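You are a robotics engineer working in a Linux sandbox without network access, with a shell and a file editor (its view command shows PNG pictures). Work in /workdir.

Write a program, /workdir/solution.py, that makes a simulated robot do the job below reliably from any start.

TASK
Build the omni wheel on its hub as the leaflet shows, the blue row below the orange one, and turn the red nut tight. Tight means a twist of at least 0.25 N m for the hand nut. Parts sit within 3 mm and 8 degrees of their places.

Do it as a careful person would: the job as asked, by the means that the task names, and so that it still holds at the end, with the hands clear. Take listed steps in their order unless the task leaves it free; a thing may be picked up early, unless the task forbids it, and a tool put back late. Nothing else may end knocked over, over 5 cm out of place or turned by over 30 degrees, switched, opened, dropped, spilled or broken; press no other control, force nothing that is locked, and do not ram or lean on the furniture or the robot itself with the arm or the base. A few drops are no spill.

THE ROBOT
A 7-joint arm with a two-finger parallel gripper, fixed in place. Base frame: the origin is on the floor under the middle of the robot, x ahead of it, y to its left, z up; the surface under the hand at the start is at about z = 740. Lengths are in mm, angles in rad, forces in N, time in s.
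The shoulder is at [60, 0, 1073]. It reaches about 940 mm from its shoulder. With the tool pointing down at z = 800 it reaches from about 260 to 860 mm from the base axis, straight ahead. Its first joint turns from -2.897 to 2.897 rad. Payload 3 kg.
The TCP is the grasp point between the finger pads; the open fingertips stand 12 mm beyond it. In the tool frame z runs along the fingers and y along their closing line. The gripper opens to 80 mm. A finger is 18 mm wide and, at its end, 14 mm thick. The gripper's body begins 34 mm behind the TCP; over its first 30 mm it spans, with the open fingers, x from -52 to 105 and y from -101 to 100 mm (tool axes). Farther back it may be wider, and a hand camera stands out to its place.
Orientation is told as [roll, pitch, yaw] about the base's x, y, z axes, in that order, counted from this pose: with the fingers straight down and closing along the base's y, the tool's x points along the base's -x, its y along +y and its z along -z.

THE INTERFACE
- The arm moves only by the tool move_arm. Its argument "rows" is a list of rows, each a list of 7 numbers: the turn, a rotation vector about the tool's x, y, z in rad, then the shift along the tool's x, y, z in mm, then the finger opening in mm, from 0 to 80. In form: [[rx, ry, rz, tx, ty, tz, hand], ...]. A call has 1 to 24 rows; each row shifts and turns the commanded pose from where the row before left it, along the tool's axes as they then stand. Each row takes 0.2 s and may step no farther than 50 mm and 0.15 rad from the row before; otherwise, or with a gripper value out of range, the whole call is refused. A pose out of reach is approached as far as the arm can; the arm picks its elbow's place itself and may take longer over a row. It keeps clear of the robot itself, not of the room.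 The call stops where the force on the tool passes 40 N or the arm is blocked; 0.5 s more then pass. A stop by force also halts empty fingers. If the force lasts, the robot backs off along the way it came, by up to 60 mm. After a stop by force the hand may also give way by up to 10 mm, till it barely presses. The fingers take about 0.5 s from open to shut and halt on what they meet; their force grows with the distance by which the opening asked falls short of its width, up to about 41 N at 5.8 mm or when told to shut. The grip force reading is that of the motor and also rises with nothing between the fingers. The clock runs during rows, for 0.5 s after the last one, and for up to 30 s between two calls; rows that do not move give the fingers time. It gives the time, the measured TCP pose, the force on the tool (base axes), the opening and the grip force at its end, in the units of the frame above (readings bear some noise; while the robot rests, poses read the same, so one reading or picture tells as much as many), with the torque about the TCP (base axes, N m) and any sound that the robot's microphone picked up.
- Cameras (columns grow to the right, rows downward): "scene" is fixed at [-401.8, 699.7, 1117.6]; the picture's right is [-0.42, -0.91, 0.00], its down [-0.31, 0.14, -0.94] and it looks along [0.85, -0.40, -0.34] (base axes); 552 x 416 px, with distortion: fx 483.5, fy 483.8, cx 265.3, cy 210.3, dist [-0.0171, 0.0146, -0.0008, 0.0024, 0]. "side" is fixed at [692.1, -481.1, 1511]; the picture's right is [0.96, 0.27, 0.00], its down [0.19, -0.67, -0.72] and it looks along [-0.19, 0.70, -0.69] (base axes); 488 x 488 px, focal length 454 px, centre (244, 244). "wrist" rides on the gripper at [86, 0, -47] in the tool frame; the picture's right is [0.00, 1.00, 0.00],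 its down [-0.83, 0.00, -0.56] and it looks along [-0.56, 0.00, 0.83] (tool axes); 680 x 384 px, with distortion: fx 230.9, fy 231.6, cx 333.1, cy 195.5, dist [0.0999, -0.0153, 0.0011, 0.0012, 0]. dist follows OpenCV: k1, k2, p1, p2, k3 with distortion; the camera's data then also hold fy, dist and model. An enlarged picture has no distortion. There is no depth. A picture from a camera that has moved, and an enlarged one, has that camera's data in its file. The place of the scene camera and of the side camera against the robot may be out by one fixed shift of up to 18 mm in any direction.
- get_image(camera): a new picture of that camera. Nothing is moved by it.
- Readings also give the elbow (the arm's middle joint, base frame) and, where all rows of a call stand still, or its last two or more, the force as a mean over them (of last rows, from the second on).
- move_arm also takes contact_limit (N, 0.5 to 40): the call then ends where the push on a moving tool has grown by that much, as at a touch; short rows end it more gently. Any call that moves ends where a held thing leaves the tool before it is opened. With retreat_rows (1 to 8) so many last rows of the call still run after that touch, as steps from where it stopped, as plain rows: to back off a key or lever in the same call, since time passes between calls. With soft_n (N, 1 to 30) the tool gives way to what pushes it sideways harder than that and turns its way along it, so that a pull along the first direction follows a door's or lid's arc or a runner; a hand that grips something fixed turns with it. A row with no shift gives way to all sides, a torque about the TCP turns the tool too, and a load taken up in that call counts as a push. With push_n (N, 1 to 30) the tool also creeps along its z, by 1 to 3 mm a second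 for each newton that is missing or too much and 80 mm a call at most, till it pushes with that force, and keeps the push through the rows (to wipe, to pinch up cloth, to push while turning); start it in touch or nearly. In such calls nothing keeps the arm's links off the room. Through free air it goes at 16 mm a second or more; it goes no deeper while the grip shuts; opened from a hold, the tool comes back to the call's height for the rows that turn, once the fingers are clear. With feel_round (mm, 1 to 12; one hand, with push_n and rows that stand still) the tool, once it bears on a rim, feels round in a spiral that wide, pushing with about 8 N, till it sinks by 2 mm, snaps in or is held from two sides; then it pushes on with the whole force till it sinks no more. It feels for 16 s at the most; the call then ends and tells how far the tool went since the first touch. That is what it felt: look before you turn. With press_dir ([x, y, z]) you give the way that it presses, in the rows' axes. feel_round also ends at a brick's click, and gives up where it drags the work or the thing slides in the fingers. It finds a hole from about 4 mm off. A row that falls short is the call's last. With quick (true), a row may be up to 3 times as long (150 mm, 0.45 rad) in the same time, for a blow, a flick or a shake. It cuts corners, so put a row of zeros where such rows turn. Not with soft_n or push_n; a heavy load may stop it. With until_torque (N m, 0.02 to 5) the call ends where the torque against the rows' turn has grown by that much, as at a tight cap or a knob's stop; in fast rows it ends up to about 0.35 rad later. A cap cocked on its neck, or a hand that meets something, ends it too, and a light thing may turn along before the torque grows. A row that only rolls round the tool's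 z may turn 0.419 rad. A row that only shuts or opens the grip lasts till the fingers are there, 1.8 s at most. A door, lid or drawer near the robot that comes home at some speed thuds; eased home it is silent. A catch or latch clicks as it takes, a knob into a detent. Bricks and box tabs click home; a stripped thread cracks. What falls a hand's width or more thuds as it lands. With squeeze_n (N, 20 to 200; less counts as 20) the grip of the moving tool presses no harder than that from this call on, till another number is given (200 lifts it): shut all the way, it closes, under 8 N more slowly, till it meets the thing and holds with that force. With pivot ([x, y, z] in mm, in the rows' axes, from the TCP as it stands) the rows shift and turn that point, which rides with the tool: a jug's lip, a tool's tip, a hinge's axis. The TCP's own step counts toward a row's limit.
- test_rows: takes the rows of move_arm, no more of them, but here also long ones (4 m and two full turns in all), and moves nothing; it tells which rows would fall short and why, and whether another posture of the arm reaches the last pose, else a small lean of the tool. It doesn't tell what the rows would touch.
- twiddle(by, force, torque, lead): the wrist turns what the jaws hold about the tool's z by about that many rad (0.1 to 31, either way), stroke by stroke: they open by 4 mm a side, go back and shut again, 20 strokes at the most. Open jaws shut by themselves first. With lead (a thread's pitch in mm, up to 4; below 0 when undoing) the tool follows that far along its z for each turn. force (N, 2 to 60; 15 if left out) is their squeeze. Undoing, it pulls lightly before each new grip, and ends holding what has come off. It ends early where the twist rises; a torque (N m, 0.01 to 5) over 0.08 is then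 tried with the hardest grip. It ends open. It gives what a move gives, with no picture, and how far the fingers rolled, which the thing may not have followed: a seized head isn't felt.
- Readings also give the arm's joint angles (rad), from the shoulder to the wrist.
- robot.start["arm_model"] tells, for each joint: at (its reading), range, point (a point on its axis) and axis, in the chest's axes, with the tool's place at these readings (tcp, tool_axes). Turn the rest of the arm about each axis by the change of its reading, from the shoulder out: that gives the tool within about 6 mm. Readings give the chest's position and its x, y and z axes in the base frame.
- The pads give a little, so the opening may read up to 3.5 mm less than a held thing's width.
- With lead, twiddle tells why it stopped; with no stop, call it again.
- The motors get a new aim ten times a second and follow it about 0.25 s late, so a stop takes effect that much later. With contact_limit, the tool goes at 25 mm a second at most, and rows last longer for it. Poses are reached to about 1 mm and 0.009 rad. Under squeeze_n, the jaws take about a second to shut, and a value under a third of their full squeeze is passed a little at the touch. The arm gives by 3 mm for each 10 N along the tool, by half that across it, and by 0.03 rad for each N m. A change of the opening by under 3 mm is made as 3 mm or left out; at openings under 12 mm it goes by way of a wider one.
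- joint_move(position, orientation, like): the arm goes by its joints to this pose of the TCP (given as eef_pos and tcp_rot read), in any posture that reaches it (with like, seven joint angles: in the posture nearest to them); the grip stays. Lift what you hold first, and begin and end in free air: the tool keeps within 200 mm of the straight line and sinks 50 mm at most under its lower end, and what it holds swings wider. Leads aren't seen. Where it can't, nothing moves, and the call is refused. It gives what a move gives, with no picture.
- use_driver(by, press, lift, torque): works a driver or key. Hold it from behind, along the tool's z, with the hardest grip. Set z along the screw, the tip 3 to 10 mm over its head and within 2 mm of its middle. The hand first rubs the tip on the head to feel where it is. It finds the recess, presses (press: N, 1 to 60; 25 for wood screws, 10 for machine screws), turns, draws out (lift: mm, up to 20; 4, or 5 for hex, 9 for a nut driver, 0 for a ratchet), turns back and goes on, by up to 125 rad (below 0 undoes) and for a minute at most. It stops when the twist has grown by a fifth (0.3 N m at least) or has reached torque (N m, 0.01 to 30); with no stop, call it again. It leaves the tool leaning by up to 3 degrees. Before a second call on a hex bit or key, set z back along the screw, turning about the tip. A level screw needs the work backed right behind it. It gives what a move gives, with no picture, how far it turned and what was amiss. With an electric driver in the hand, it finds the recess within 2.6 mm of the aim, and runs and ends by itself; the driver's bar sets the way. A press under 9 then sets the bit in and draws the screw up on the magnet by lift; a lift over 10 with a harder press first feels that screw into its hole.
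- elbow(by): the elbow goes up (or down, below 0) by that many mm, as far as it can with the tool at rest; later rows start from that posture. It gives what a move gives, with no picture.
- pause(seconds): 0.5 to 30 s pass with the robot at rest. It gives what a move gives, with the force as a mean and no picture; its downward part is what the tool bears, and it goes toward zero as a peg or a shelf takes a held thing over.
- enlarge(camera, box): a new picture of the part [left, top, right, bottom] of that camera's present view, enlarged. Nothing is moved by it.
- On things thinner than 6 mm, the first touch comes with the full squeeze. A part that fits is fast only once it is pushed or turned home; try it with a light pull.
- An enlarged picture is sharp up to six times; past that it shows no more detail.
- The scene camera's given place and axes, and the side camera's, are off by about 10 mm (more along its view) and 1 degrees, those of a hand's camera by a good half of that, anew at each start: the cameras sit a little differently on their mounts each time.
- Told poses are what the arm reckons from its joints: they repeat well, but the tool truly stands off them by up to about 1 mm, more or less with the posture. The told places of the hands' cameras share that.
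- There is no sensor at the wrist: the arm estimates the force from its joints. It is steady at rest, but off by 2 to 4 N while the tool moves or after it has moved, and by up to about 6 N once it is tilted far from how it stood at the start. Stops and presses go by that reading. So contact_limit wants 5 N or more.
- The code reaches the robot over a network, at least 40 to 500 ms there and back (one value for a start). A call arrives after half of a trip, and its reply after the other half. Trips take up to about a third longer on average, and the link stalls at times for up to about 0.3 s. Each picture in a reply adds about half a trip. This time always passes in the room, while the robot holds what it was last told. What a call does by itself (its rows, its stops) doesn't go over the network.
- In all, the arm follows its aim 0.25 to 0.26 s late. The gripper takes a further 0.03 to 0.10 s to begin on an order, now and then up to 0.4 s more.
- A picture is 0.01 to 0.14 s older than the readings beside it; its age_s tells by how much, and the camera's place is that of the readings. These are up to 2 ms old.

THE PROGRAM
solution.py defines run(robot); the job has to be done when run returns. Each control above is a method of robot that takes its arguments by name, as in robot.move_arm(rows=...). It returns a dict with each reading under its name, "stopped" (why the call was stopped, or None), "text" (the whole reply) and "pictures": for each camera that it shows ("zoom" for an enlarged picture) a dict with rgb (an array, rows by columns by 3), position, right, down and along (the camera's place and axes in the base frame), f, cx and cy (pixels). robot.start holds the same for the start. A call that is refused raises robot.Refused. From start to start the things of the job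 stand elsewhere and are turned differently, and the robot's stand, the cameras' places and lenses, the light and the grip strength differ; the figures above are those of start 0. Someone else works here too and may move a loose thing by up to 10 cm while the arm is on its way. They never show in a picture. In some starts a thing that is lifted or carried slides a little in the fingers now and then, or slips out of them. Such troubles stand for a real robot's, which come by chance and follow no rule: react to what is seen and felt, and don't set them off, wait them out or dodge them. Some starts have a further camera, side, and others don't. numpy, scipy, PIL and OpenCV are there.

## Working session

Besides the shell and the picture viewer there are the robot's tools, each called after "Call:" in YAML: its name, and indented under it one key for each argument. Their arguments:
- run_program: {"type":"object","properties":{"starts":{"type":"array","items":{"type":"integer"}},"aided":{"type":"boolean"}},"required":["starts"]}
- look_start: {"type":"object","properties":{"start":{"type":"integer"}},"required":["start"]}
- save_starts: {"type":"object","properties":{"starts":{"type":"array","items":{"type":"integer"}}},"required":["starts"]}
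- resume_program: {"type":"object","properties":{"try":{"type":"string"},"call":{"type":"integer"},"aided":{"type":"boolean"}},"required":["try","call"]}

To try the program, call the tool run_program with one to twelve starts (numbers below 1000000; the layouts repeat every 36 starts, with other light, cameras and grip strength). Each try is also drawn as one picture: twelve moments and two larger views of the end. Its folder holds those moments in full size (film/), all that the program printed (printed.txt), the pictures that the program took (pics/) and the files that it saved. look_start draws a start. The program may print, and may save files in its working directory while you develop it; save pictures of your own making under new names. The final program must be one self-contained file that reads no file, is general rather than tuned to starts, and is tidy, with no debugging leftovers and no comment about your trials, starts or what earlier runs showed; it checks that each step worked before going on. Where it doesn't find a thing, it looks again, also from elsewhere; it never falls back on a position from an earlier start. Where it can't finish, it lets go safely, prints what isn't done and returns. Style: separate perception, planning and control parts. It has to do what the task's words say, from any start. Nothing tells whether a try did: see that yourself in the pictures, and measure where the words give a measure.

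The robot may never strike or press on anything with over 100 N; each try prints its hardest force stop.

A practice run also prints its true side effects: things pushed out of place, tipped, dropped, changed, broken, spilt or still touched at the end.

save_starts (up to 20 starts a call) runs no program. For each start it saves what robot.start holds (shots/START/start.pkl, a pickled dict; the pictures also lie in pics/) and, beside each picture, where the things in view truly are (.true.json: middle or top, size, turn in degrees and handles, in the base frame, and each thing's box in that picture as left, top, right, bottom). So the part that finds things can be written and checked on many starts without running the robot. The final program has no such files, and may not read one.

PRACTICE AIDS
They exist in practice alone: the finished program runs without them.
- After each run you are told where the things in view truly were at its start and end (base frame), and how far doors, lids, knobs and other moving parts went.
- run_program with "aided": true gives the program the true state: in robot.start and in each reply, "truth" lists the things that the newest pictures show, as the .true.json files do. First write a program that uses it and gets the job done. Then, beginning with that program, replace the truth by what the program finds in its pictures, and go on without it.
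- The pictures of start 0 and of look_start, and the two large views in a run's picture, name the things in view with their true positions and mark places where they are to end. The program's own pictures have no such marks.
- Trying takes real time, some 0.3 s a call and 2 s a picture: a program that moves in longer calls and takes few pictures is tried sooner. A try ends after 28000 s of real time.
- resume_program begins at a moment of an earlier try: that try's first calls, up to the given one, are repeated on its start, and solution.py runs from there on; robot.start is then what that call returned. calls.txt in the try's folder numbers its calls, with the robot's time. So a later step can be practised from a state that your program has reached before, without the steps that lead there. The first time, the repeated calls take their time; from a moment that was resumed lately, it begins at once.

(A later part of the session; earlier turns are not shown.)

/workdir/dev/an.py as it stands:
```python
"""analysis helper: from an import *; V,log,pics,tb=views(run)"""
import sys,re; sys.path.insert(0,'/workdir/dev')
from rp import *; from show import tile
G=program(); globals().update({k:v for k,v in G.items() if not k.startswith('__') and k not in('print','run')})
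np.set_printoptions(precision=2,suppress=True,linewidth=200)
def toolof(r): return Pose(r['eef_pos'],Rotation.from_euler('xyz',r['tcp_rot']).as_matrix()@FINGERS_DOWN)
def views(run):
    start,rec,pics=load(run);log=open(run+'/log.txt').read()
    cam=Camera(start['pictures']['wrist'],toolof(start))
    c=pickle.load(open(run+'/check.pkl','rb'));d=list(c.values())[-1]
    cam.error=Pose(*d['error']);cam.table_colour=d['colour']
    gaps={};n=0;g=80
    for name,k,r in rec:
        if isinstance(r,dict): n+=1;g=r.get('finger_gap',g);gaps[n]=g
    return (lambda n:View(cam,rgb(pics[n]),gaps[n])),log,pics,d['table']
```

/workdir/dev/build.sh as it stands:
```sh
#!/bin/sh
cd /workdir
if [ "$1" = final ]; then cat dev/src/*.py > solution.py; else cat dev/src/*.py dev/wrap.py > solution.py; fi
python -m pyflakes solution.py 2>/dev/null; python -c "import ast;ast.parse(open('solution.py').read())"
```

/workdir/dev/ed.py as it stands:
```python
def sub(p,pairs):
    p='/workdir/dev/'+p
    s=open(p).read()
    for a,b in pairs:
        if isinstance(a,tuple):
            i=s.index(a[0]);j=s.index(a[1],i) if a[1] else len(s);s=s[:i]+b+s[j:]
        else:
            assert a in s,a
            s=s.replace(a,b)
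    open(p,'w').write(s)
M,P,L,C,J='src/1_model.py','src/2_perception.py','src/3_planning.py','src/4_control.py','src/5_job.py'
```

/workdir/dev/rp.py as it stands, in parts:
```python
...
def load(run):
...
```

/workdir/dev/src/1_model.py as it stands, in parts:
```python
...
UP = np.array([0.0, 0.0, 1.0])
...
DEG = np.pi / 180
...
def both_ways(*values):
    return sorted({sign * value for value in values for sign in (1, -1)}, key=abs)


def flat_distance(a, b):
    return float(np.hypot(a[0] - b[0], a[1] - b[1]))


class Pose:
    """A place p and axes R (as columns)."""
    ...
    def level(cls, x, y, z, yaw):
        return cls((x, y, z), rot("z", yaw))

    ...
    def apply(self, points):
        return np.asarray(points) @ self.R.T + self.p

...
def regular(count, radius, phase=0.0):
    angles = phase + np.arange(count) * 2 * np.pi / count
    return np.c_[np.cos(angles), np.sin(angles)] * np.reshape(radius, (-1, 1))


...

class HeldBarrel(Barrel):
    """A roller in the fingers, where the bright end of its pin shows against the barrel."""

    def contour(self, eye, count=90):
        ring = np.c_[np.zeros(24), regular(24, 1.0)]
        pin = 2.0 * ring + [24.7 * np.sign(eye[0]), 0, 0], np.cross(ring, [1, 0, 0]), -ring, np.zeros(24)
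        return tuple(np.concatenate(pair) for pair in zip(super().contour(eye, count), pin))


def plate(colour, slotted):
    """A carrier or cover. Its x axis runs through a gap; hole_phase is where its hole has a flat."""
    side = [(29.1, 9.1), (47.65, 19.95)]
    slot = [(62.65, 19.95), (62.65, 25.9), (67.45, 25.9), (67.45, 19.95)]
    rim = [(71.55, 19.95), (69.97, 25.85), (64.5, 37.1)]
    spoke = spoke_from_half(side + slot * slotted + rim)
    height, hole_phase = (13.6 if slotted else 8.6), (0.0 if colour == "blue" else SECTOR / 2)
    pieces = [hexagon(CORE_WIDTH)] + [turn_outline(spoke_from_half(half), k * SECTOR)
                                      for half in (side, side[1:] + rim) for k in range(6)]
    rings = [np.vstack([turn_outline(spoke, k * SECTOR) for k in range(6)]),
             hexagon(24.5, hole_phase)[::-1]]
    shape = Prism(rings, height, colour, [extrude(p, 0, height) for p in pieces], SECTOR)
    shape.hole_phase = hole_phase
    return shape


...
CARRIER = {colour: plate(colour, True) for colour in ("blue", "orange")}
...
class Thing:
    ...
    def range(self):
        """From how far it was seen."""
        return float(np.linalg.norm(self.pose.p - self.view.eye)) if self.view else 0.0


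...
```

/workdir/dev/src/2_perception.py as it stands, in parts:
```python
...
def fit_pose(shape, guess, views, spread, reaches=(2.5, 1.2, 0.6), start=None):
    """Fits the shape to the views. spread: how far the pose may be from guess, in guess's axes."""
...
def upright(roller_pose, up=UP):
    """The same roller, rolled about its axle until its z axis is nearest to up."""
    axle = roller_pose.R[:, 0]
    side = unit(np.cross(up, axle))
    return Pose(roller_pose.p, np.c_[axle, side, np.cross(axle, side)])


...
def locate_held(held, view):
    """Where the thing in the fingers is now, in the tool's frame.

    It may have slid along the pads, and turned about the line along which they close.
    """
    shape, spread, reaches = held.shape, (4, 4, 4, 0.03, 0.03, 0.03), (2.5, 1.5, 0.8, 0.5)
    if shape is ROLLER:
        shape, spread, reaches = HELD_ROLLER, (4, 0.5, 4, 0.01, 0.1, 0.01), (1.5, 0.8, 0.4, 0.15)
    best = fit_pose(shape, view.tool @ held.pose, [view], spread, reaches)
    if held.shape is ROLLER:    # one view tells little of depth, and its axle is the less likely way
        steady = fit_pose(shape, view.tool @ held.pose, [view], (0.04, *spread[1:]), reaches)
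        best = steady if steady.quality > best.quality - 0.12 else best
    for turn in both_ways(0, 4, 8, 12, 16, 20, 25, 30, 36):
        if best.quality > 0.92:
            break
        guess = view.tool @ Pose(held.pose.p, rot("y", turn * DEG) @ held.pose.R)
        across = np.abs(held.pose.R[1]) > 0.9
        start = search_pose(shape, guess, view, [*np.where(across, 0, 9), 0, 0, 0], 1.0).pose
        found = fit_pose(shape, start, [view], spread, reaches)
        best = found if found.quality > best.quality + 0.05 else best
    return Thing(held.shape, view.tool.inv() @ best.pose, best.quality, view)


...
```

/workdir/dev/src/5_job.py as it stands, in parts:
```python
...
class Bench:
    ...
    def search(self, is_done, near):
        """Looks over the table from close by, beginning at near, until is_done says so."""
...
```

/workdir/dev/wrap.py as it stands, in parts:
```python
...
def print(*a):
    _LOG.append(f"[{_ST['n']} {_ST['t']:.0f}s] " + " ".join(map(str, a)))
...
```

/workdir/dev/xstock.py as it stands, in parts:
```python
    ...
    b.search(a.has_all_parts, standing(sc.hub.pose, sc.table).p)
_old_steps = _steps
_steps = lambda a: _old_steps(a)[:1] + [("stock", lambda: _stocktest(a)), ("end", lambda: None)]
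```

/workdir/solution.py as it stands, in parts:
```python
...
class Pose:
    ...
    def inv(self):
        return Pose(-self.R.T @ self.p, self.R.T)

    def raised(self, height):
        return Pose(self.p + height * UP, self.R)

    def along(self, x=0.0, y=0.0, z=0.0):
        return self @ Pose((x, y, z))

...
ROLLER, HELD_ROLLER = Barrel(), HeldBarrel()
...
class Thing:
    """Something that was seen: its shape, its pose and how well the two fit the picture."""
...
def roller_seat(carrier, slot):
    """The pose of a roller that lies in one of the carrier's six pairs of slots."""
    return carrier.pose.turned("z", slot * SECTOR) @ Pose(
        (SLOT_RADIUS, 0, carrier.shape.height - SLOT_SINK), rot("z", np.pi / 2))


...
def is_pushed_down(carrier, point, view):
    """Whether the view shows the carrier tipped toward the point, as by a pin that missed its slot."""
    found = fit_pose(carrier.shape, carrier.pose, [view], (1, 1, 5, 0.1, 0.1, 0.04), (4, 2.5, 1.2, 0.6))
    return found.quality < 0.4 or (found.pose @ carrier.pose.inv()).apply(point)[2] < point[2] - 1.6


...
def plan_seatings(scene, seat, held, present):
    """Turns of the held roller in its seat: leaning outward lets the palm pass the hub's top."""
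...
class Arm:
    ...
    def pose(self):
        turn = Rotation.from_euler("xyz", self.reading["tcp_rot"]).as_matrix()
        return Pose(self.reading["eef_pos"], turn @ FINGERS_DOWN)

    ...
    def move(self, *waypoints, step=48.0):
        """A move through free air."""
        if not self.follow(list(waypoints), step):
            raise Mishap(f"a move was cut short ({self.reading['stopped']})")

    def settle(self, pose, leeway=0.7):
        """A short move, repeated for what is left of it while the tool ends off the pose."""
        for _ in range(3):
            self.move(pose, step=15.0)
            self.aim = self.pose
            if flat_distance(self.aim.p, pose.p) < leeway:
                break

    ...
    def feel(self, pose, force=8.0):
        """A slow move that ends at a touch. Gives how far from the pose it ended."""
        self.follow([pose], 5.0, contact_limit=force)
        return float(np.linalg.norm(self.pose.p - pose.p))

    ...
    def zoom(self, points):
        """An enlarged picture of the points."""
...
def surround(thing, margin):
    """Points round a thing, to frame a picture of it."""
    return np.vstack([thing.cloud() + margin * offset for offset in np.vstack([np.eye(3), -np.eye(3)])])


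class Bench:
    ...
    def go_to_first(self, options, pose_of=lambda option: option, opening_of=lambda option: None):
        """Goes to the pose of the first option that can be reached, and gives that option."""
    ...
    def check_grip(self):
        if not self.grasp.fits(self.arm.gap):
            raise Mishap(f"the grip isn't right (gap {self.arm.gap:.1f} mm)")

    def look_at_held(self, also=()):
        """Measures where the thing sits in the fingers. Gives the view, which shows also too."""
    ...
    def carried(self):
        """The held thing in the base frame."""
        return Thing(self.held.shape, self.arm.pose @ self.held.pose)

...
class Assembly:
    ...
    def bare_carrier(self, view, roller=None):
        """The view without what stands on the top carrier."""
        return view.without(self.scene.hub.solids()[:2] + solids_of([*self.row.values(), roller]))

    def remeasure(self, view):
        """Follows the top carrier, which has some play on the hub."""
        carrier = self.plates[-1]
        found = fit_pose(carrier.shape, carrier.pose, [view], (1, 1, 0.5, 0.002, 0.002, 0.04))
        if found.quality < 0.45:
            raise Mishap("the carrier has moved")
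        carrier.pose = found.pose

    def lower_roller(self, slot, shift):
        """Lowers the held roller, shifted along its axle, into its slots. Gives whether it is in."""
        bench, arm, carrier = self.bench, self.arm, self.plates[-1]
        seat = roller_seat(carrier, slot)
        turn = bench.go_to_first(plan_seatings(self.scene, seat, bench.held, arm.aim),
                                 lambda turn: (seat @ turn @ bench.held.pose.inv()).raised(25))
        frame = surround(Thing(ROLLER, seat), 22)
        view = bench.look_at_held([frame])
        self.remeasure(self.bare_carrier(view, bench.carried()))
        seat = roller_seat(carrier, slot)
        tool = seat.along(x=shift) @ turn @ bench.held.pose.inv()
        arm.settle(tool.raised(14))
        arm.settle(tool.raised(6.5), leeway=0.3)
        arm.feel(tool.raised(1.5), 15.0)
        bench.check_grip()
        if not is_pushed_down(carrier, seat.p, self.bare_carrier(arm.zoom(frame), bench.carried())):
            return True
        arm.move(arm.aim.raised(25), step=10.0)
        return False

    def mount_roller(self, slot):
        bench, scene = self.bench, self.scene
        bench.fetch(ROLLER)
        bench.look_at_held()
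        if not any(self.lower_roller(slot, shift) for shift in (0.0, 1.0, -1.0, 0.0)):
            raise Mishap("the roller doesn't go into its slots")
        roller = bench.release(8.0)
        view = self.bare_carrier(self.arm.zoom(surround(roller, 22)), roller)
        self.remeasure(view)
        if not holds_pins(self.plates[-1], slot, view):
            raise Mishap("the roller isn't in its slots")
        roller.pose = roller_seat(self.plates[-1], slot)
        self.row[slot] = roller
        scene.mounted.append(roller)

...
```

View /workdir/dev/m.png

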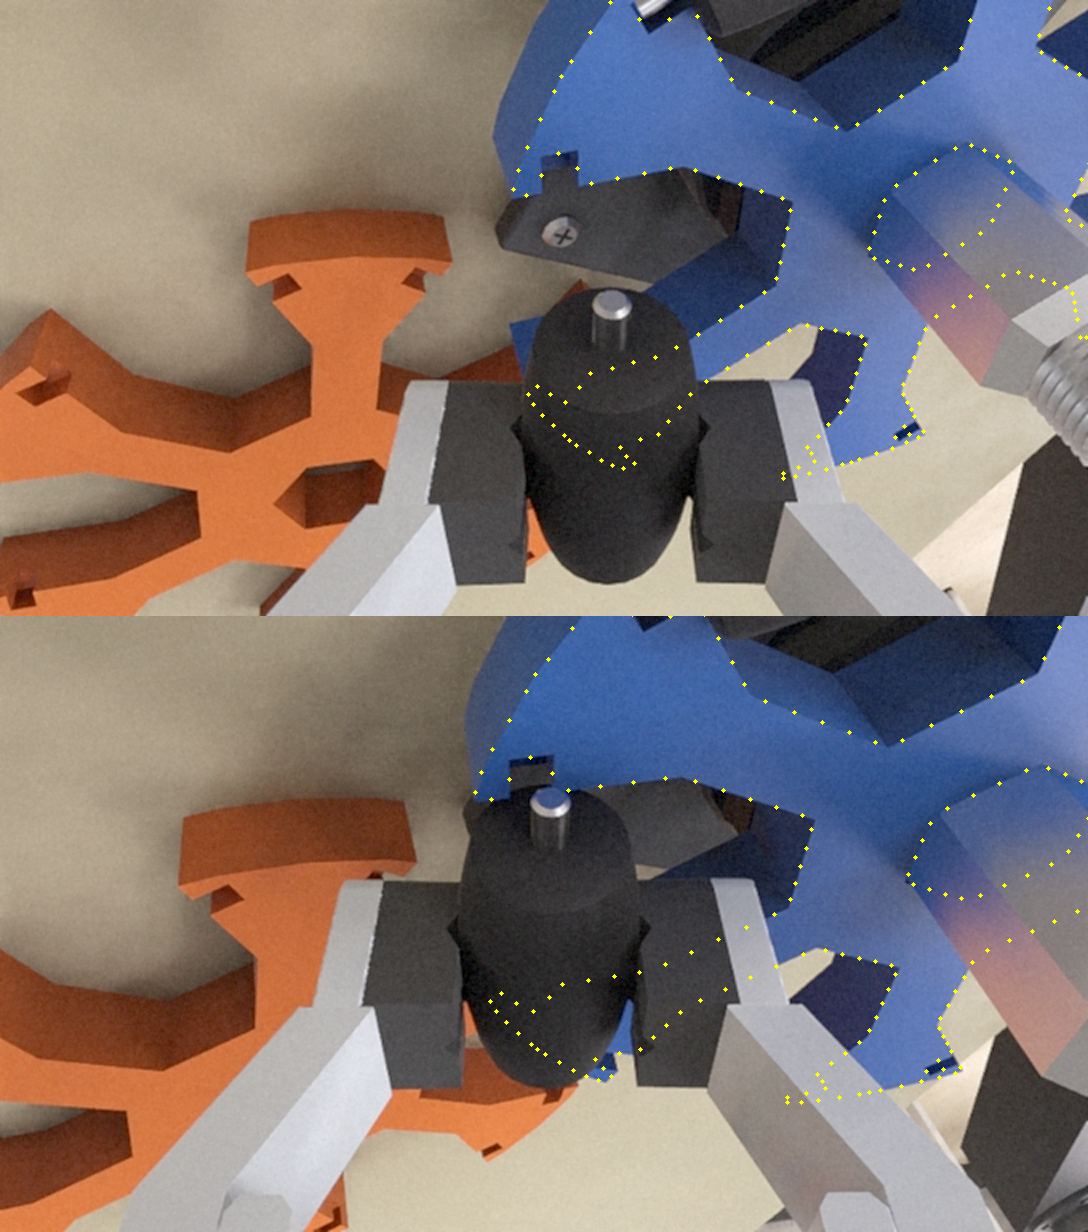

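```bash
cd /workdir && python - <<'E'
import sys;sys.path.insert(0,'dev')
from ed import *
sub(J,[(('    def lower_roller(self, slot, shift):','    def mount_roller'),'''    def lower_roller(self, slot, shift):
        """Lowers the held roller, shifted along its axle, till its pins enter their slots.

        Gives False if its barrel has met a spoke instead, which tips the carrier.
        """
        bench, arm, carrier = self.bench, self.arm, self.plates[-1]
        seat = roller_seat(carrier, slot)
        turn = bench.go_to_first(plan_seatings(self.scene, seat, bench.held, arm.aim),
                                 lambda turn: (seat @ turn @ bench.held.pose.inv()).raised(25))
        frame = surround(Thing(ROLLER, seat), 22)
        view = bench.look_at_held([frame])
        self.remeasure(self.bare_carrier(view, bench.carried()))
        seat = roller_seat(carrier, slot)
        # A pin on a slot's outer edge tips the slot toward itself, so err to that side.
        tool = (seat.along(y=-0.3) @ turn @ bench.held.pose.inv()).along(x=shift)
        arm.settle(tool.raised(14), leeway=0.5)
        arm.settle(tool.raised(6.5), leeway=0.6)
        bench.check_grip()
        if is_pushed_down(carrier, seat.p, self.bare_carrier(arm.zoom(frame), bench.carried())):
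            arm.move(arm.aim.raised(20), step=7.0)
            return False
        arm.feel(tool.raised(3.0), 15.0)
        bench.check_grip()
        return True

'''),("for shift in (0.0, 1.0, -1.0, 0.0)","for shift in (0.6, 1.6, -0.4, 0.6)")])
open('dev/xblue.py','w').write('''
_old_steps = _steps
_steps = lambda a: _old_steps(a)[:4] + [("end", lambda: None)]
''')
E
sh dev/build.sh && cat dev/xblue.py >> solution.py
```

```text
(no output)
```

Call:
run_program:
  starts: [278,281,46,38,19,23,49,263]
  aided: true

```text
start 278: the program ran to its end; ended at 372 s after 287 calls; force stops 0; side effects: none; picture: runs/027_start278/film.png
truly, at the start (base frame, mm): slotted carrier middle [202.0, 359.0, 747.0], turned -39.0 degrees; wheel roller middle [376.0, 234.0, 751.0], turned -12.0 degrees; wheel roller middle [516.0, 451.0, 751.0], turned 34.0 degrees; wheel roller middle [484.0, 385.0, 751.0], turned -118.0 degrees; wheel roller middle [337.0, 139.0, 751.0], turned 1.0 degrees; wheel roller middle [290.0, 228.0, 751.0], turned 14.0 degrees; wheel roller middle [402.0, 40.0, 751.0], turned -2.0 degrees; plain cover middle [45.0, 567.0, 744.0], turned 103.0 degrees; slotted carrier middle [382.0, 485.0, 747.0], turned -126.0 degrees; wheel roller middle [607.0, -83.0, 751.0], turned -170.0 degrees; wheel roller middle [697.0, 76.0, 751.0], turned 172.0 degrees; wheel roller middle [502.0, -25.0, 751.0], turned 86.0 degrees; wheel roller middle [549.0, 183.0, 755.0], turned 37.0 degrees; wheel roller middle [411.0, 179.0, 751.0], turned -145.0 degrees; wheel roller middle [736.0, 35.0, 751.0], turned 37.0 degrees; plain cover middle [278.0, 731.0, 744.0], turned -10.0 degrees
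truly, at the end (base frame, mm): slotted carrier middle [435.0, 308.0, 781.0], turned -46.0 degrees; wheel roller middle [190.0, 607.0, 751.0], turned 0.0 degrees; wheel roller middle [453.0, 370.0, 785.0], turned -16.0 degrees; wheel roller middle [480.0, 261.0, 785.0], turned -136.0 degrees; wheel roller middle [372.0, 292.0, 785.0], turned 104.0 degrees; wheel roller middle [390.0, 354.0, 785.0], turned 44.0 degrees; wheel roller middle [418.0, 245.0, 785.0], turned -17.0 degrees; plain cover middle [45.0, 567.0, 744.0], turned 103.0 degrees; slotted carrier middle [382.0, 485.0, 747.0], turned -126.0 degrees; wheel roller middle [607.0, -83.0, 751.0], turned -170.0 degrees; wheel roller middle [697.0, 76.0, 751.0], turned 172.0 degrees; wheel roller middle [502.0, -25.0, 751.0], turned 86.0 degrees; wheel roller middle [151.0, 485.0, 751.0], turned 89.0 degrees; wheel roller middle [498.0, 324.0, 785.0], turned -76.0 degrees; wheel roller middle [736.0, 35.0, 751.0], turned 37.0 degrees; plain cover middle [278.0, 731.0, 744.0], turned -10.0 degrees
[287 372s] The wheel is built and its nut is tight.

start 281: the program ran to its end; ended at 461 s after 339 calls; force stops 0; side effects: none; picture: runs/027_start281/film.png
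truly, at the start (base frame, mm): slotted carrier middle [405.0, 255.0, 747.0], turned 39.0 degrees; wheel roller middle [725.0, -51.0, 751.0], turned -151.0 degrees; wheel roller middle [684.0, 381.0, 751.0], turned -67.0 degrees; wheel roller middle [682.0, 16.0, 751.0], turned -135.0 degrees; wheel roller middle [879.0, 232.0, 751.0], turned 117.0 degrees; wheel roller middle [880.0, 32.0, 751.0], turned -60.0 degrees; wheel roller middle [589.0, 435.0, 751.0], turned -95.0 degrees; plain cover middle [207.0, 583.0, 744.0], turned -45.0 degrees; slotted carrier middle [446.0, 509.0, 747.0], turned -26.0 degrees; wheel roller middle [689.0, 221.0, 755.0], turned 50.0 degrees; wheel roller middle [853.0, 158.0, 751.0], turned 108.0 degrees; wheel roller middle [608.0, -7.0, 751.0], turned -60.0 degrees; wheel roller middle [502.0, 121.0, 751.0], turned 141.0 degrees; wheel roller middle [610.0, 348.0, 751.0], turned 52.0 degrees; wheel roller middle [783.0, 282.0, 751.0], turned 161.0 degrees; plain cover middle [385.0, 761.0, 744.0], turned 161.0 degrees
truly, at the end (base frame, mm): slotted carrier middle [506.0, 379.0, 781.0], turned 14.0 degrees; wheel roller middle [725.0, -51.0, 751.0], turned -151.0 degrees; wheel roller middle [569.0, 396.0, 785.0], turned 105.0 degrees; wheel roller middle [488.0, 316.0, 785.0], turned 164.0 degrees; wheel roller middle [879.0, 232.0, 751.0], turned 117.0 degrees; wheel roller middle [880.0, 32.0, 751.0], turned -60.0 degrees; wheel roller middle [523.0, 442.0, 785.0], turned 164.0 degrees; plain cover middle [207.0, 583.0, 744.0], turned -45.0 degrees; slotted carrier middle [446.0, 509.0, 747.0], turned -26.0 degrees; wheel roller middle [689.0, 221.0, 755.0], turned 50.0 degrees; wheel roller middle [552.0, 333.0,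 785.0], turned -136.0 degrees; wheel roller middle [611.0, -34.0, 751.0], turned 102.0 degrees; wheel roller middle [460.0, 425.0, 785.0], turned -135.0 degrees; wheel roller middle [443.0, 362.0, 785.0], turned 105.0 degrees; wheel roller middle [783.0, 282.0, 751.0], turned 161.0 degrees; plain cover middle [385.0, 761.0, 744.0], turned 161.0 degrees
[279 388s] Trying again: a move was cut short (stopped in row 5: the held thing left the tool; the commanded pose is now the measured one).
[339 461s] The wheel is built and its nut is tight.

start 46: the program ran to its end; ended at 447 s after 269 calls; force stops 0; side effects: none; picture: runs/027_start46/film.png
truly, at the start (base frame, mm): slotted carrier middle [345.0, 260.0, 747.0], turned -117.0 degrees; wheel roller middle [610.0, 358.0, 751.0], turned 130.0 degrees; wheel roller middle [730.0, 263.0, 751.0], turned -155.0 degrees; wheel roller middle [501.0, 54.0, 751.0], turned -175.0 degrees; wheel roller middle [655.0, 83.0, 755.0], turned 11.0 degrees; wheel roller middle [425.0, 135.0, 751.0], turned -24.0 degrees; wheel roller middle [677.0, -20.0, 751.0], turned 135.0 degrees; plain cover middle [188.0, 582.0, 744.0], turned -137.0 degrees; slotted carrier middle [398.0, 495.0, 747.0], turned -62.0 degrees; wheel roller middle [857.0, 262.0, 751.0], turned -36.0 degrees; wheel roller middle [576.0, 429.0, 751.0], turned 19.0 degrees; wheel roller middle [516.0, 240.0, 751.0], turned 25.0 degrees; wheel roller middle [866.0, 48.0, 751.0], turned 59.0 degrees; wheel roller middle [659.0, 192.0, 755.0], turned -132.0 degrees; wheel roller middle [598.0, -53.0, 751.0], turned -32.0 degrees; plain cover middle [362.0, 744.0, 744.0], turned 44.0 degrees
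truly, at the end (base frame, mm): slotted carrier middle [470.0, 343.0, 781.0], turned -104.0 degrees; wheel roller middle [486.0, 407.0, 785.0], turned 166.0 degrees; wheel roller middle [453.0, 280.0, 785.0], turned 165.0 degrees; wheel roller middle [517.0, 297.0, 785.0], turned -134.0 degrees; wheel roller middle [655.0, 83.0, 755.0], turned 11.0 degrees; wheel roller middle [423.0, 388.0, 785.0], turned 46.0 degrees; wheel roller middle [677.0, -20.0, 751.0], turned 135.0 degrees; plain cover middle [188.0, 582.0, 744.0], turned -137.0 degrees; slotted carrier middle [395.0, 549.0, 747.0], turned -45.0 degrees; wheel roller middle [857.0, 262.0, 751.0], turned -36.0 degrees; wheel roller middle [532.0, 361.0, 785.0], turned 106.0 degrees; wheel roller middle [407.0, 326.0, 785.0], turned -74.0 degrees; wheel roller middle [866.0, 48.0, 751.0], turned 59.0 degrees; wheel roller middle [659.0, 192.0, 755.0], turned -132.0 degrees; wheel roller middle [598.0, -53.0, 751.0], turned -32.0 degrees; plain cover middle [362.0, 744.0, 744.0], turned 44.0 degrees
[269 446s] The wheel is built and its nut is tight.

start 38: the program ran to its end; ended at 376 s after 279 calls; force stops 0; side effects: none; picture: runs/027_start38/film.png
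truly, at the start (base frame, mm): slotted carrier middle [215.0, 469.0, 747.0], turned -114.0 degrees; wheel roller middle [361.0, 284.0, 751.0], turned -165.0 degrees; wheel roller middle [529.0, 512.0, 751.0], turned 152.0 degrees; wheel roller middle [609.0, 71.0, 751.0], turned -169.0 degrees; wheel roller middle [498.0, 145.0, 751.0], turned 154.0 degrees; wheel roller middle [776.0, 82.0, 751.0], turned -180.0 degrees; wheel roller middle [533.0, 214.0, 755.0], turned 55.0 degrees; plain cover middle [34.0, 678.0, 744.0], turned -24.0 degrees; slotted carrier middle [351.0, 617.0, 747.0], turned -41.0 degrees; wheel roller middle [399.0, 379.0, 751.0], turned 149.0 degrees; wheel roller middle [695.0, 271.0, 755.0], turned 63.0 degrees; wheel roller middle [467.0, 231.0, 753.0], turned -131.0 degrees; wheel roller middle [784.0, 325.0, 751.0], turned 136.0 degrees; wheel roller middle [569.0, 118.0, 751.0], turned -102.0 degrees; wheel roller middle [410.0, 201.0, 751.0], turned 159.0 degrees; plain cover middle [199.0, 820.0, 744.0], turned -144.0 degrees
truly, at the end (base frame, mm): slotted carrier middle [435.0, 449.0, 781.0], turned -104.0 degrees; wheel roller middle [451.0, 512.0, 785.0], turned 165.0 degrees; wheel roller middle [498.0, 466.0, 785.0], turned 106.0 degrees; wheel roller middle [609.0, 71.0, 751.0], turned -169.0 degrees; wheel roller middle [419.0, 385.0, 785.0], turned 165.0 degrees; wheel roller middle [776.0, 82.0, 751.0], turned -180.0 degrees; wheel roller middle [533.0, 214.0, 755.0], turned 55.0 degrees; plain cover middle [34.0, 678.0, 744.0], turned -24.0 degrees; slotted carrier middle [351.0, 617.0, 747.0], turned -41.0 degrees; wheel roller middle [372.0, 431.0, 785.0], turned 106.0 degrees; wheel roller middle [695.0,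 271.0, 755.0], turned 63.0 degrees; wheel roller middle [467.0, 231.0, 753.0], turned -131.0 degrees; wheel roller middle [482.0, 403.0, 785.0], turned 45.0 degrees; wheel roller middle [569.0, 118.0, 751.0], turned -102.0 degrees; wheel roller middle [388.0, 494.0, 785.0], turned -134.0 degrees; plain cover middle [199.0, 820.0, 744.0], turned -144.0 degrees
[279 376s] The wheel is built and its nut is tight.

start 19: the program ran to its end; ended at 435 s after 318 calls; force stops 0; side effects: none; picture: runs/027_start19/film.png
truly, at the start (base frame, mm): slotted carrier middle [209.0, 350.0, 747.0], turned 48.0 degrees; wheel roller middle [534.0, 332.0, 751.0], turned 138.0 degrees; wheel roller middle [735.0, -83.0, 751.0], turned -149.0 degrees; wheel roller middle [296.0, 257.0, 751.0], turned 90.0 degrees; wheel roller middle [410.0, 133.0, 751.0], turned 86.0 degrees; wheel roller middle [367.0, 358.0, 751.0], turned 110.0 degrees; wheel roller middle [709.0, 189.0, 751.0], turned -58.0 degrees; plain cover middle [65.0, 521.0, 744.0], turned -105.0 degrees; slotted carrier middle [314.0, 489.0, 747.0], turned -49.0 degrees; wheel roller middle [552.0, 375.0, 751.0], turned 128.0 degrees; wheel roller middle [448.0, 57.0, 751.0], turned -72.0 degrees; wheel roller middle [803.0, 49.0, 751.0], turned 89.0 degrees; wheel roller middle [507.0, -13.0, 751.0], turned 159.0 degrees; wheel roller middle [463.0, 459.0, 751.0], turned 114.0 degrees; wheel roller middle [427.0, 222.0, 751.0], turned 176.0 degrees; plain cover middle [241.0, 717.0, 744.0], turned 0.0 degrees
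truly, at the end (base frame, mm): slotted carrier middle [435.0, 308.0, 781.0], turned 15.0 degrees; wheel roller middle [498.0, 325.0, 785.0], turned 105.0 degrees; wheel roller middle [735.0, -83.0, 751.0], turned -149.0 degrees; wheel roller middle [453.0, 371.0, 785.0], turned 165.0 degrees; wheel roller middle [372.0, 291.0, 785.0], turned 105.0 degrees; wheel roller middle [191.0, 597.0, 751.0], turned 135.0 degrees; wheel roller middle [482.0, 262.0, 785.0], turned 45.0 degrees; plain cover middle [65.0, 521.0, 744.0], turned -105.0 degrees; slotted carrier middle [314.0, 489.0, 747.0], turned -49.0 degrees; wheel roller middle [731.0, 37.0, 751.0], turned 90.0 degrees; wheel roller middle [419.0, 245.0, 785.0], turned 165.0 degrees; wheel roller middle [803.0, 49.0, 751.0], turned 89.0 degrees; wheel roller middle [507.0, -13.0, 751.0], turned 159.0 degrees; wheel roller middle [390.0, 354.0, 785.0], turned 45.0 degrees; wheel roller middle [671.0, -22.0, 751.0], turned 135.0 degrees; plain cover middle [241.0, 717.0, 744.0], turned 0.0 degrees
[318 435s] The wheel is built and its nut is tight.

start 23: the program ran to its end; ended at 388 s after 303 calls; force stops 0; side effects: none; picture: runs/027_start23/film.png
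truly, at the start (base frame, mm): slotted carrier middle [154.0, 392.0, 747.0], turned -160.0 degrees; wheel roller middle [304.0, 277.0, 751.0], turned 178.0 degrees; wheel roller middle [511.0, -15.0, 751.0], turned -125.0 degrees; wheel roller middle [382.0, 94.0, 751.0], turned -132.0 degrees; wheel roller middle [438.0, 52.0, 751.0], turned -146.0 degrees; wheel roller middle [464.0, 271.0, 751.0], turned 71.0 degrees; wheel roller middle [768.0, 212.0, 751.0], turned 27.0 degrees; plain cover middle [-19.0, 581.0, 744.0], turned -49.0 degrees; slotted carrier middle [302.0, 517.0, 747.0], turned -43.0 degrees; wheel roller middle [752.0, 270.0, 751.0], turned 24.0 degrees; wheel roller middle [482.0, 385.0, 751.0], turned -30.0 degrees; wheel roller middle [362.0, 235.0, 751.0], turned 122.0 degrees; wheel roller middle [475.0, 7.0, 751.0], turned 43.0 degrees; wheel roller middle [745.0, 32.0, 751.0], turned 55.0 degrees; wheel roller middle [529.0, 337.0, 751.0], turned -149.0 degrees; plain cover middle [142.0, 708.0, 744.0], turned -104.0 degrees
truly, at the end (base frame, mm): slotted carrier middle [399.0, 343.0, 781.0], turned -165.0 degrees; wheel roller middle [416.0, 406.0, 785.0], turned 164.0 degrees; wheel roller middle [511.0, -15.0, 751.0], turned -125.0 degrees; wheel roller middle [336.0, 327.0, 785.0], turned -75.0 degrees; wheel roller middle [445.0, 297.0, 785.0], turned -136.0 degrees; wheel roller middle [151.0, 544.0, 751.0], turned -179.0 degrees; wheel roller middle [768.0, 212.0, 751.0], turned 27.0 degrees; plain cover middle [-19.0, 581.0, 744.0], turned -49.0 degrees; slotted carrier middle [302.0, 517.0, 747.0], turned -43.0 degrees; wheel roller middle [752.0, 270.0, 751.0], turned 24.0 degrees; wheel roller middle [382.0, 280.0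, 785.0], turned -15.0 degrees; wheel roller middle [462.0, 360.0, 785.0], turned 104.0 degrees; wheel roller middle [475.0, 7.0, 751.0], turned 43.0 degrees; wheel roller middle [745.0, 32.0, 751.0], turned 55.0 degrees; wheel roller middle [353.0, 390.0, 785.0], turned -135.0 degrees; plain cover middle [142.0, 708.0, 744.0], turned -104.0 degrees
[183 258s] Trying again: a move was cut short (stopped in row 4: the held thing left the tool; the commanded pose is now the measured one).
[303 388s] The wheel is built and its nut is tight.

start 49: the program ran to its end; ended at 385 s after 324 calls; force stops 0; side effects: none; picture: runs/027_start49/film.png
truly, at the start (base frame, mm): slotted carrier middle [177.0, 431.0, 747.0], turned 86.0 degrees; wheel roller middle [277.0, 318.0, 751.0], turned -131.0 degrees; wheel roller middle [359.0, 310.0, 751.0], turned 106.0 degrees; wheel roller middle [562.0, 155.0, 755.0], turned 80.0 degrees; wheel roller middle [572.0, 374.0, 751.0], turned -50.0 degrees; wheel roller middle [542.0, 14.0, 751.0], turned -94.0 degrees; wheel roller middle [579.0, 437.0, 751.0], turned 123.0 degrees; plain cover middle [67.0, 664.0, 744.0], turned 145.0 degrees; slotted carrier middle [351.0, 571.0, 747.0], turned -63.0 degrees; wheel roller middle [388.0, 181.0, 751.0], turned -164.0 degrees; wheel roller middle [454.0, 130.0, 751.0], turned 153.0 degrees; wheel roller middle [787.0, 173.0, 751.0], turned -169.0 degrees; wheel roller middle [487.0, 56.0, 751.0], turned 34.0 degrees; wheel roller middle [795.0, 46.0, 751.0], turned 128.0 degrees; wheel roller middle [428.0, 257.0, 751.0], turned 48.0 degrees; plain cover middle [251.0, 752.0, 744.0], turned -52.0 degrees
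truly, at the end (base frame, mm): slotted carrier middle [434.0, 378.0, 781.0], turned 74.0 degrees; wheel roller middle [389.0, 424.0, 785.0], turned -136.0 degrees; wheel roller middle [480.0, 332.0, 785.0], turned 44.0 degrees; wheel roller middle [562.0, 155.0, 755.0], turned 80.0 degrees; wheel roller middle [452.0, 441.0, 785.0], turned -16.0 degrees; wheel roller middle [542.0, 14.0, 751.0], turned -94.0 degrees; wheel roller middle [694.0, 52.0, 751.0], turned 90.0 degrees; plain cover middle [67.0, 664.0, 744.0], turned 145.0 degrees; slotted carrier middle [351.0, 571.0, 747.0], turned -63.0 degrees; wheel roller middle [371.0, 362.0, 785.0], turned -76.0 degrees; wheel roller middle [416.0, 316.0, 785.0], turned 164.0 degrees; wheel roller middle [787.0, 173.0, 751.0], turned -169.0 degrees; wheel roller middle [487.0, 56.0, 751.0], turned 34.0 degrees; wheel roller middle [795.0, 46.0, 751.0], turned 128.0 degrees; wheel roller middle [497.0, 395.0, 785.0], turned 104.0 degrees; plain cover middle [251.0, 752.0, 744.0], turned -52.0 degrees
[324 385s] The wheel is built and its nut is tight.

start 263: the program ran to its end; ended at 428 s after 305 calls; force stops 0; side effects: none; picture: runs/027_start263/film.png
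truly, at the start (base frame, mm): slotted carrier middle [504.0, -16.0, 747.0], turned 96.0 degrees; wheel roller middle [884.0, -330.0, 751.0], turned 90.0 degrees; wheel roller middle [432.0, -353.0, 751.0], turned 108.0 degrees; wheel roller middle [738.0, -216.0, 751.0], turned 22.0 degrees; wheel roller middle [717.0, -30.0, 751.0], turned -110.0 degrees; wheel roller middle [559.0, -522.0, 751.0], turned 20.0 degrees; wheel roller middle [717.0, -363.0, 751.0], turned -165.0 degrees; plain cover middle [528.0, 388.0, 744.0], turned -23.0 degrees; slotted carrier middle [712.0, 183.0, 747.0], turned -92.0 degrees; wheel roller middle [626.0, -117.0, 752.0], turned -111.0 degrees; wheel roller middle [506.0, -217.0, 755.0], turned 47.0 degrees; wheel roller middle [708.0, -442.0, 751.0], turned -115.0 degrees; wheel roller middle [636.0, -458.0, 751.0], turned -137.0 degrees; wheel roller middle [745.0, -98.0, 751.0], turned 18.0 degrees; wheel roller middle [437.0, -240.0, 751.0], turned -1.0 degrees; plain cover middle [746.0, 396.0, 744.0], turned 149.0 degrees
truly, at the end (base frame, mm): slotted carrier middle [625.0, -40.0, 781.0], turned 90.0 degrees; wheel roller middle [884.0, -330.0, 751.0], turned 90.0 degrees; wheel roller middle [432.0, -353.0, 751.0], turned 108.0 degrees; wheel roller middle [569.0, -72.0, 785.0], turned -60.0 degrees; wheel roller middle [626.0, 26.0, 785.0], turned 0.0 degrees; wheel roller middle [559.0, -522.0, 751.0], turned 20.0 degrees; wheel roller middle [717.0, -363.0, 751.0], turned -165.0 degrees; plain cover middle [528.0, 388.0, 744.0], turned -23.0 degrees; slotted carrier middle [712.0, 183.0, 747.0], turned -92.0 degrees; wheel roller middle [569.0, -8.0, 785.0], turned -120.0 degrees; wheel roller middle [681.0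, -73.0, 785.0], turned -120.0 degrees; wheel roller middle [708.0, -442.0, 751.0], turned -115.0 degrees; wheel roller middle [636.0, -458.0, 751.0], turned -137.0 degrees; wheel roller middle [682.0, -7.0, 785.0], turned 120.0 degrees; wheel roller middle [626.0, -105.0, 785.0], turned -1.0 degrees; plain cover middle [746.0, 396.0, 744.0], turned 149.0 degrees
[305 428s] The wheel is built and its nut is tight.
```

```bash
cd /workdir; for r in runs/027_*; do echo $r $(grep -h "MISS\| in dz" $r/log.txt | sed 's/.*\] *\(MISS\|in\) dz \([-0-9.]*\).*/\1:\2/' | tr '\n' ' ') $(grep -c NOPINS $r/log.txt); done; cat > dev/t52.py <<'E'
from an import *
out=[];offs=[]
for run in sorted(glob.glob('runs/%s_start*'%sys.argv[1])):
    start,rec,pics=load(run);R=[None]+[r for _,_,r in rec if isinstance(r,dict)];log=open(run+'/log.txt').read()
    pend={}
    for line in log.split('\n'):
        m=re.match(r'\[(\d+) \d+s\] +(.*)',line)
        if not m: continue
        n,t=int(m[1]),m[2]
        if t.startswith('picked'): first=True
        if t.startswith('held'):
            hp,mv=[np.array(x.split(),float) for x in re.findall(r'\[(.*?)\]',t)[:2]];hn=n
            if first: prior=hp-mv;first=False
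        if t.startswith('carrier'):
            mm=re.match(r'carrier \[(.*?)\] ([-\d.]+)',t);car=Thing(CARRIER['blue'],Pose.level(*np.array(mm[1].split(),float),float(mm[2])*DEG))
        if t.startswith(('MISS','in dz')):
            for k in (hn,n):
                if 'truth' not in R[k]: continue
                j=k
                while 'eef_pos' not in R[j]: j-=1
                tool=toolof(R[j]);T=R[k]['truth'];T=T['things'] if isinstance(T,dict) else T
                tc=min([x for x in T if 'carrier' in x['name']],key=lambda x:flat_distance(x['centre'],car.pose.p),default=None)
                tr=min([x for x in T if 'roller' in x['name']],key=lambda x:np.linalg.norm(x['centre']-tool.p),default=None)
                if tc and tr:
                    true=np.array(tr['centre'])-tc['centre'];est=tool.apply(hp)-car.pose.p-6.8*UP
                    out.append([*(tool.R.T@(true-est)),*(hp-prior),*(tool.R.T@(np.array(tr['centre'])-tool.apply(hp)))])
            slot=min(range(6),key=lambda k:np.linalg.norm(roller_seat(car,k).p-tool.p)) if out else 0
            if out: pend[slot]=np.sign(roller_seat(car,slot).R[:,0]@tool.R[:,0])
        m=re.match(r'SEAT (\d) True off \[(.*?)\]',t)
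        if m and int(m[1]) in pend: offs.append(float(m[2].split()[0])*pend.pop(int(m[1])))
A=np.array(out);A=A[np.abs(A[:,:3]).max(1)<4];print(len(A),'true-est | moved | abs',A.mean(0),A.std(0))
f=A[:,3]>.25;print('free',f.sum(),A[f].mean(0),'\nsteady',A[~f].mean(0));print('offs',np.mean(offs),np.std(offs))
E
python dev/t52.py 027
```

```text
runs/027_start19 in:-0.0 in:-0.1 in:-0.3 in:-0.4 in:0.1 in:-0.4 0
runs/027_start23 in:-0.0 in:0.1 in:-0.2 in:0.3 in:-0.1 in:0.3 0
runs/027_start263 in:-0.4 in:-0.2 in:0.0 in:0.3 in:-0.0 in:0.1 0
runs/027_start278 in:-0.1 in:0.1 in:0.0 in:0.7 in:-0.0 in:-0.3 0
runs/027_start281 in:-0.3 in:-0.2 in:0.2 in:-0.1 in:-0.0 in:-0.2 0
runs/027_start38 in:-0.0 in:-0.3 in:-0.3 in:0.0 in:0.3 in:-0.1 0
runs/027_start46 in:0.2 in:-0.0 in:-0.2 in:-0.0 in:-0.1 in:-0.0 0
runs/027_start49 in:0.0 in:-0.1 in:-0.1 in:0.2 in:0.4 in:0.1 0
96 true-est | moved | abs [-0.85  0.14  0.43  0.45 -0.03  0.04 -0.86  0.07  0.83] [0.73 0.55 0.53 0.56 0.37 0.65 0.49 0.59 0.89]
free 54 [-1.02  0.    0.55  0.87 -0.01 -0.23 -0.98  0.04  1.21] 
steady [-0.63  0.32  0.27 -0.1  -0.07  0.39 -0.7   0.1   0.34]
offs -0.11041666666666665 0.5075429305870478
```

```bash
cd /workdir && cat > dev/t53.py <<'E'
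from an import *
import multiprocessing as mp
class Scaled(HeldBarrel):
    def __init__(s,k): super().__init__();s.k=k
    def contour(s,eye,count=90):
        a=super().contour(eye/s.k,count);return (a[0]*s.k,*a[1:])
def work(run):
    V,log,pics,tb=views(run);start,rec,_=load(run);R=[None]+[r for _,_,r in rec if isinstance(r,dict)];out=[]
    for line in log.split('\n'):
        m=re.match(r'\[(\d+) \d+s\] +(.*)',line)
        if not m: continue
        n,t=int(m[1]),m[2]
        if t.startswith('picked'): first=True
        if t.startswith('held'):
            hp,mv=[np.array(x.split(),float) for x in re.findall(r'\[(.*?)\]',t)[:2]];hn=n
            if first: prior=hp-mv;first=False
        if t.startswith(('MISS','in dz')):
            v=V(hn);tr=[]
            for k in (hn,n):
                T=R[k]['truth'];T=T['things'] if isinstance(T,dict) else T;tool=V(k).tool
                r=min([x for x in T if 'roller' in x['name']],key=lambda x:np.linalg.norm(x['centre']-tool.p));tr.append(tool.inv().apply(np.array(r['centre'])))
            true=np.mean(tr,0);h=Thing(ROLLER,upright(Pose(hp),-UP));h=locate_held(locate_held(h,v),v);row=[*(true-prior)]
            for k in (1.0,1.01):
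                for sx in (4,.04,.1):
                    f=fit_pose(Scaled(k),v.tool@Pose(prior,h.pose.R),[v],(sx,.5,4,.01,.1,.01),(1.5,.8,.4,.15));row+=[*(true-v.tool.inv().apply(f.pose.p)),f.quality]
            out.append(row)
    return out
if __name__=='__main__':
    with mp.Pool(2) as p: A=np.array(sum(p.map(work,sorted(glob.glob('runs/027_start*'))),[]))
    print('prior',A[:,:3].mean(0),A[:,:3].std(0))
    for i in range(6): B=A[:,3+4*i:7+4*i];print(i,B.mean(0),B.std(0),np.abs(B[:,0]-B[:,0].mean()).max())
E
python dev/t53.py
```

```text
prior [-0.37 -0.15  0.81] [0.62 0.41 0.87]
0 [-1.   -0.1   0.91  0.9 ] [0.81 0.36 1.06 0.11] 3.9860627092178453
1 [-0.38 -0.11  0.52  0.86] [0.62 0.36 0.87 0.12] 1.5731640418617945
2 [-0.44 -0.11  0.56  0.87] [0.58 0.36 0.87 0.13] 1.4725930218928651
3 [-0.12 -0.11  0.35  0.89] [0.77 0.36 1.04 0.13] 3.7708141793168855
4 [-0.36 -0.1   0.53  0.87] [0.62 0.36 0.94 0.14] 1.575446532906483
5 [-0.33 -0.1   0.52  0.88] [0.57 0.36 0.93 0.13] 1.4894057757821946
```

```bash
cd /workdir && sed -i 's/for sx in (4,.04,.1)/for sx in (4,.04,.1,.2)/; s/for i in range(6): B=A\[:,3+4\*i:7+4\*i\]/A=A[np.abs(A[:,3]+1)<2];print(len(A))\n    for i in range(8): B=A[:,3+4*i:7+4*i]/' dev/t53.py && python dev/t53.py
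```

```text
prior [-0.37 -0.15  0.81] [0.62 0.41 0.87]
46
0 [-0.97 -0.09  0.85  0.92] [0.39 0.37 0.91 0.06] 1.0314728406834515
1 [-0.38 -0.1   0.46  0.88] [0.63 0.37 0.83 0.07] 1.5749937107295928
2 [-0.44 -0.1   0.5   0.89] [0.59 0.37 0.83 0.08] 1.4715093140644742
3 [-0.61 -0.1   0.61  0.91] [0.5  0.37 0.85 0.07] 1.2491400983528451
4 [-0.09 -0.1   0.29  0.92] [0.4  0.36 0.9  0.06] 1.0235247797070293
5 [-0.36 -0.09  0.45  0.89] [0.63 0.37 0.84 0.1 ] 1.5774228126158472
6 [-0.33 -0.09  0.44  0.9 ] [0.59 0.37 0.83 0.08] 1.4912965594389
7 [-0.25 -0.1   0.39  0.92] [0.48 0.37 0.84 0.07] 1.2571779296551475
```

```bash
cd /workdir && python - <<'E'
import sys;sys.path.insert(0,'dev')
from ed import *
sub(M,[(('class HeldBarrel(Barrel):','def plate(colour'),'''class HeldBarrel(Barrel):
    """A roller in the fingers: its outline shows a little wider, and so does the end of its pin."""

    def contour(self, eye, count=90):
        ring = np.c_[np.zeros(24), regular(24, 1.0)]
        end = 2.0 * ring + [24.7 * np.sign(eye[0]), 0, 0]
        pin = end, np.cross(ring, [1, 0, 0]), -ring, np.zeros(24)
        points, *rest = (np.concatenate(pair) for pair in zip(super().contour(eye, count), pin))
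        return 1.01 * points, *rest


''')])
sub(P,[('HELD_ROLLER, (4, 0.5, 4, 0.01, 0.1, 0.01)','HELD_ROLLER, (0.6, 0.5, 4, 0.01, 0.1, 0.01)'),
(('    if held.shape is ROLLER:    # one view','    for turn in both_ways(0, 4, 8'),'')])
sub(J,[("for shift in (0.6, 1.6, -0.4, 0.6)","for shift in (0.2, 1.3, -0.9, 0.2)")])
E
cat > dev/t54.py <<'E'
from an import *
import multiprocessing as mp
def work(run):
    V,log,pics,tb=views(run);start,rec,_=load(run);R=[None]+[r for _,_,r in rec if isinstance(r,dict)];out=[]
    for line in log.split('\n'):
        m=re.match(r'\[(\d+) \d+s\] +(.*)',line)
        if not m: continue
        n,t=int(m[1]),m[2]
        if t.startswith('picked'): first=True;ns=[]
        if t.startswith('held'):
            hp,mv,tn=[np.array(x.split(),float) for x in re.findall(r'\[(.*?)\]',t)[:3]];hn=n;ns.append(n)
            if first: prior=hp-mv;first=False;tilt=float(re.search(r'tilt (\d+)',log.split('\n')[[i for i,l in enumerate(log.split('\n')) if l==line][0]-1]+' tilt 0')[1])
        if t.startswith(('MISS','in dz')):
            tr=[]
            for k in (hn,n):
                T=R[k]['truth'];T=T['things'] if isinstance(T,dict) else T;tool=V(k).tool
                r=min([x for x in T if 'roller' in x['name']],key=lambda x:np.linalg.norm(x['centre']-tool.p));tr.append(tool.inv().apply(np.array(r['centre'])))
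            true=np.mean(tr,0);h=Thing(ROLLER,upright(Pose(prior),-UP))
            for k in ns: h=locate_held(h,V(k));h.pose=upright(h.pose,-UP)
            out.append([*(true-h.pose.p),h.quality,*(true-hp),*(h.pose.p-prior)])
    return out
if __name__=='__main__':
    with mp.Pool(2) as p: A=np.array(sum(p.map(work,sorted(glob.glob('runs/027_start*'))),[]))
    print(A.mean(0),A.std(0));print(A[np.argsort(-np.abs(A[:,0]))[:4]]);print(A[np.argsort(A[:,3])[:4]])
E
python dev/t54.py
```

```text
[-0.07 -0.11  0.28  0.92 -0.81 -0.12  0.77 -0.3  -0.04  0.53] [0.42 0.37 0.88 0.07 0.42 0.38 0.93 0.57 0.38 0.65]
[[-1.12  0.14 -1.17  0.99 -2.12  0.19 -0.54 -0.   -0.34  0.43]
 [-1.03 -0.54  1.05  0.86 -1.56 -0.75  1.26  0.18  0.19 -0.08]
 [ 0.94 -0.43  0.19  0.8  -0.01 -0.39  0.88 -1.35  0.84  2.99]
 [ 0.85  0.02 -2.92  0.84 -0.51  0.08 -2.05 -1.46 -0.34  1.67]]
[[ 0.29 -0.17  0.6   0.74 -0.44 -0.19  1.04 -0.23 -0.22  0.24]
 [ 0.25 -0.21  0.26  0.76 -0.63 -0.22  0.8  -0.48 -0.21  1.44]
 [ 0.31 -0.19  0.31  0.77 -0.37 -0.24  0.75  0.03 -0.35  0.44]
 [-0.12 -0.12  1.49  0.78 -1.08 -0.1   2.19 -0.26  0.02  0.19]]
```

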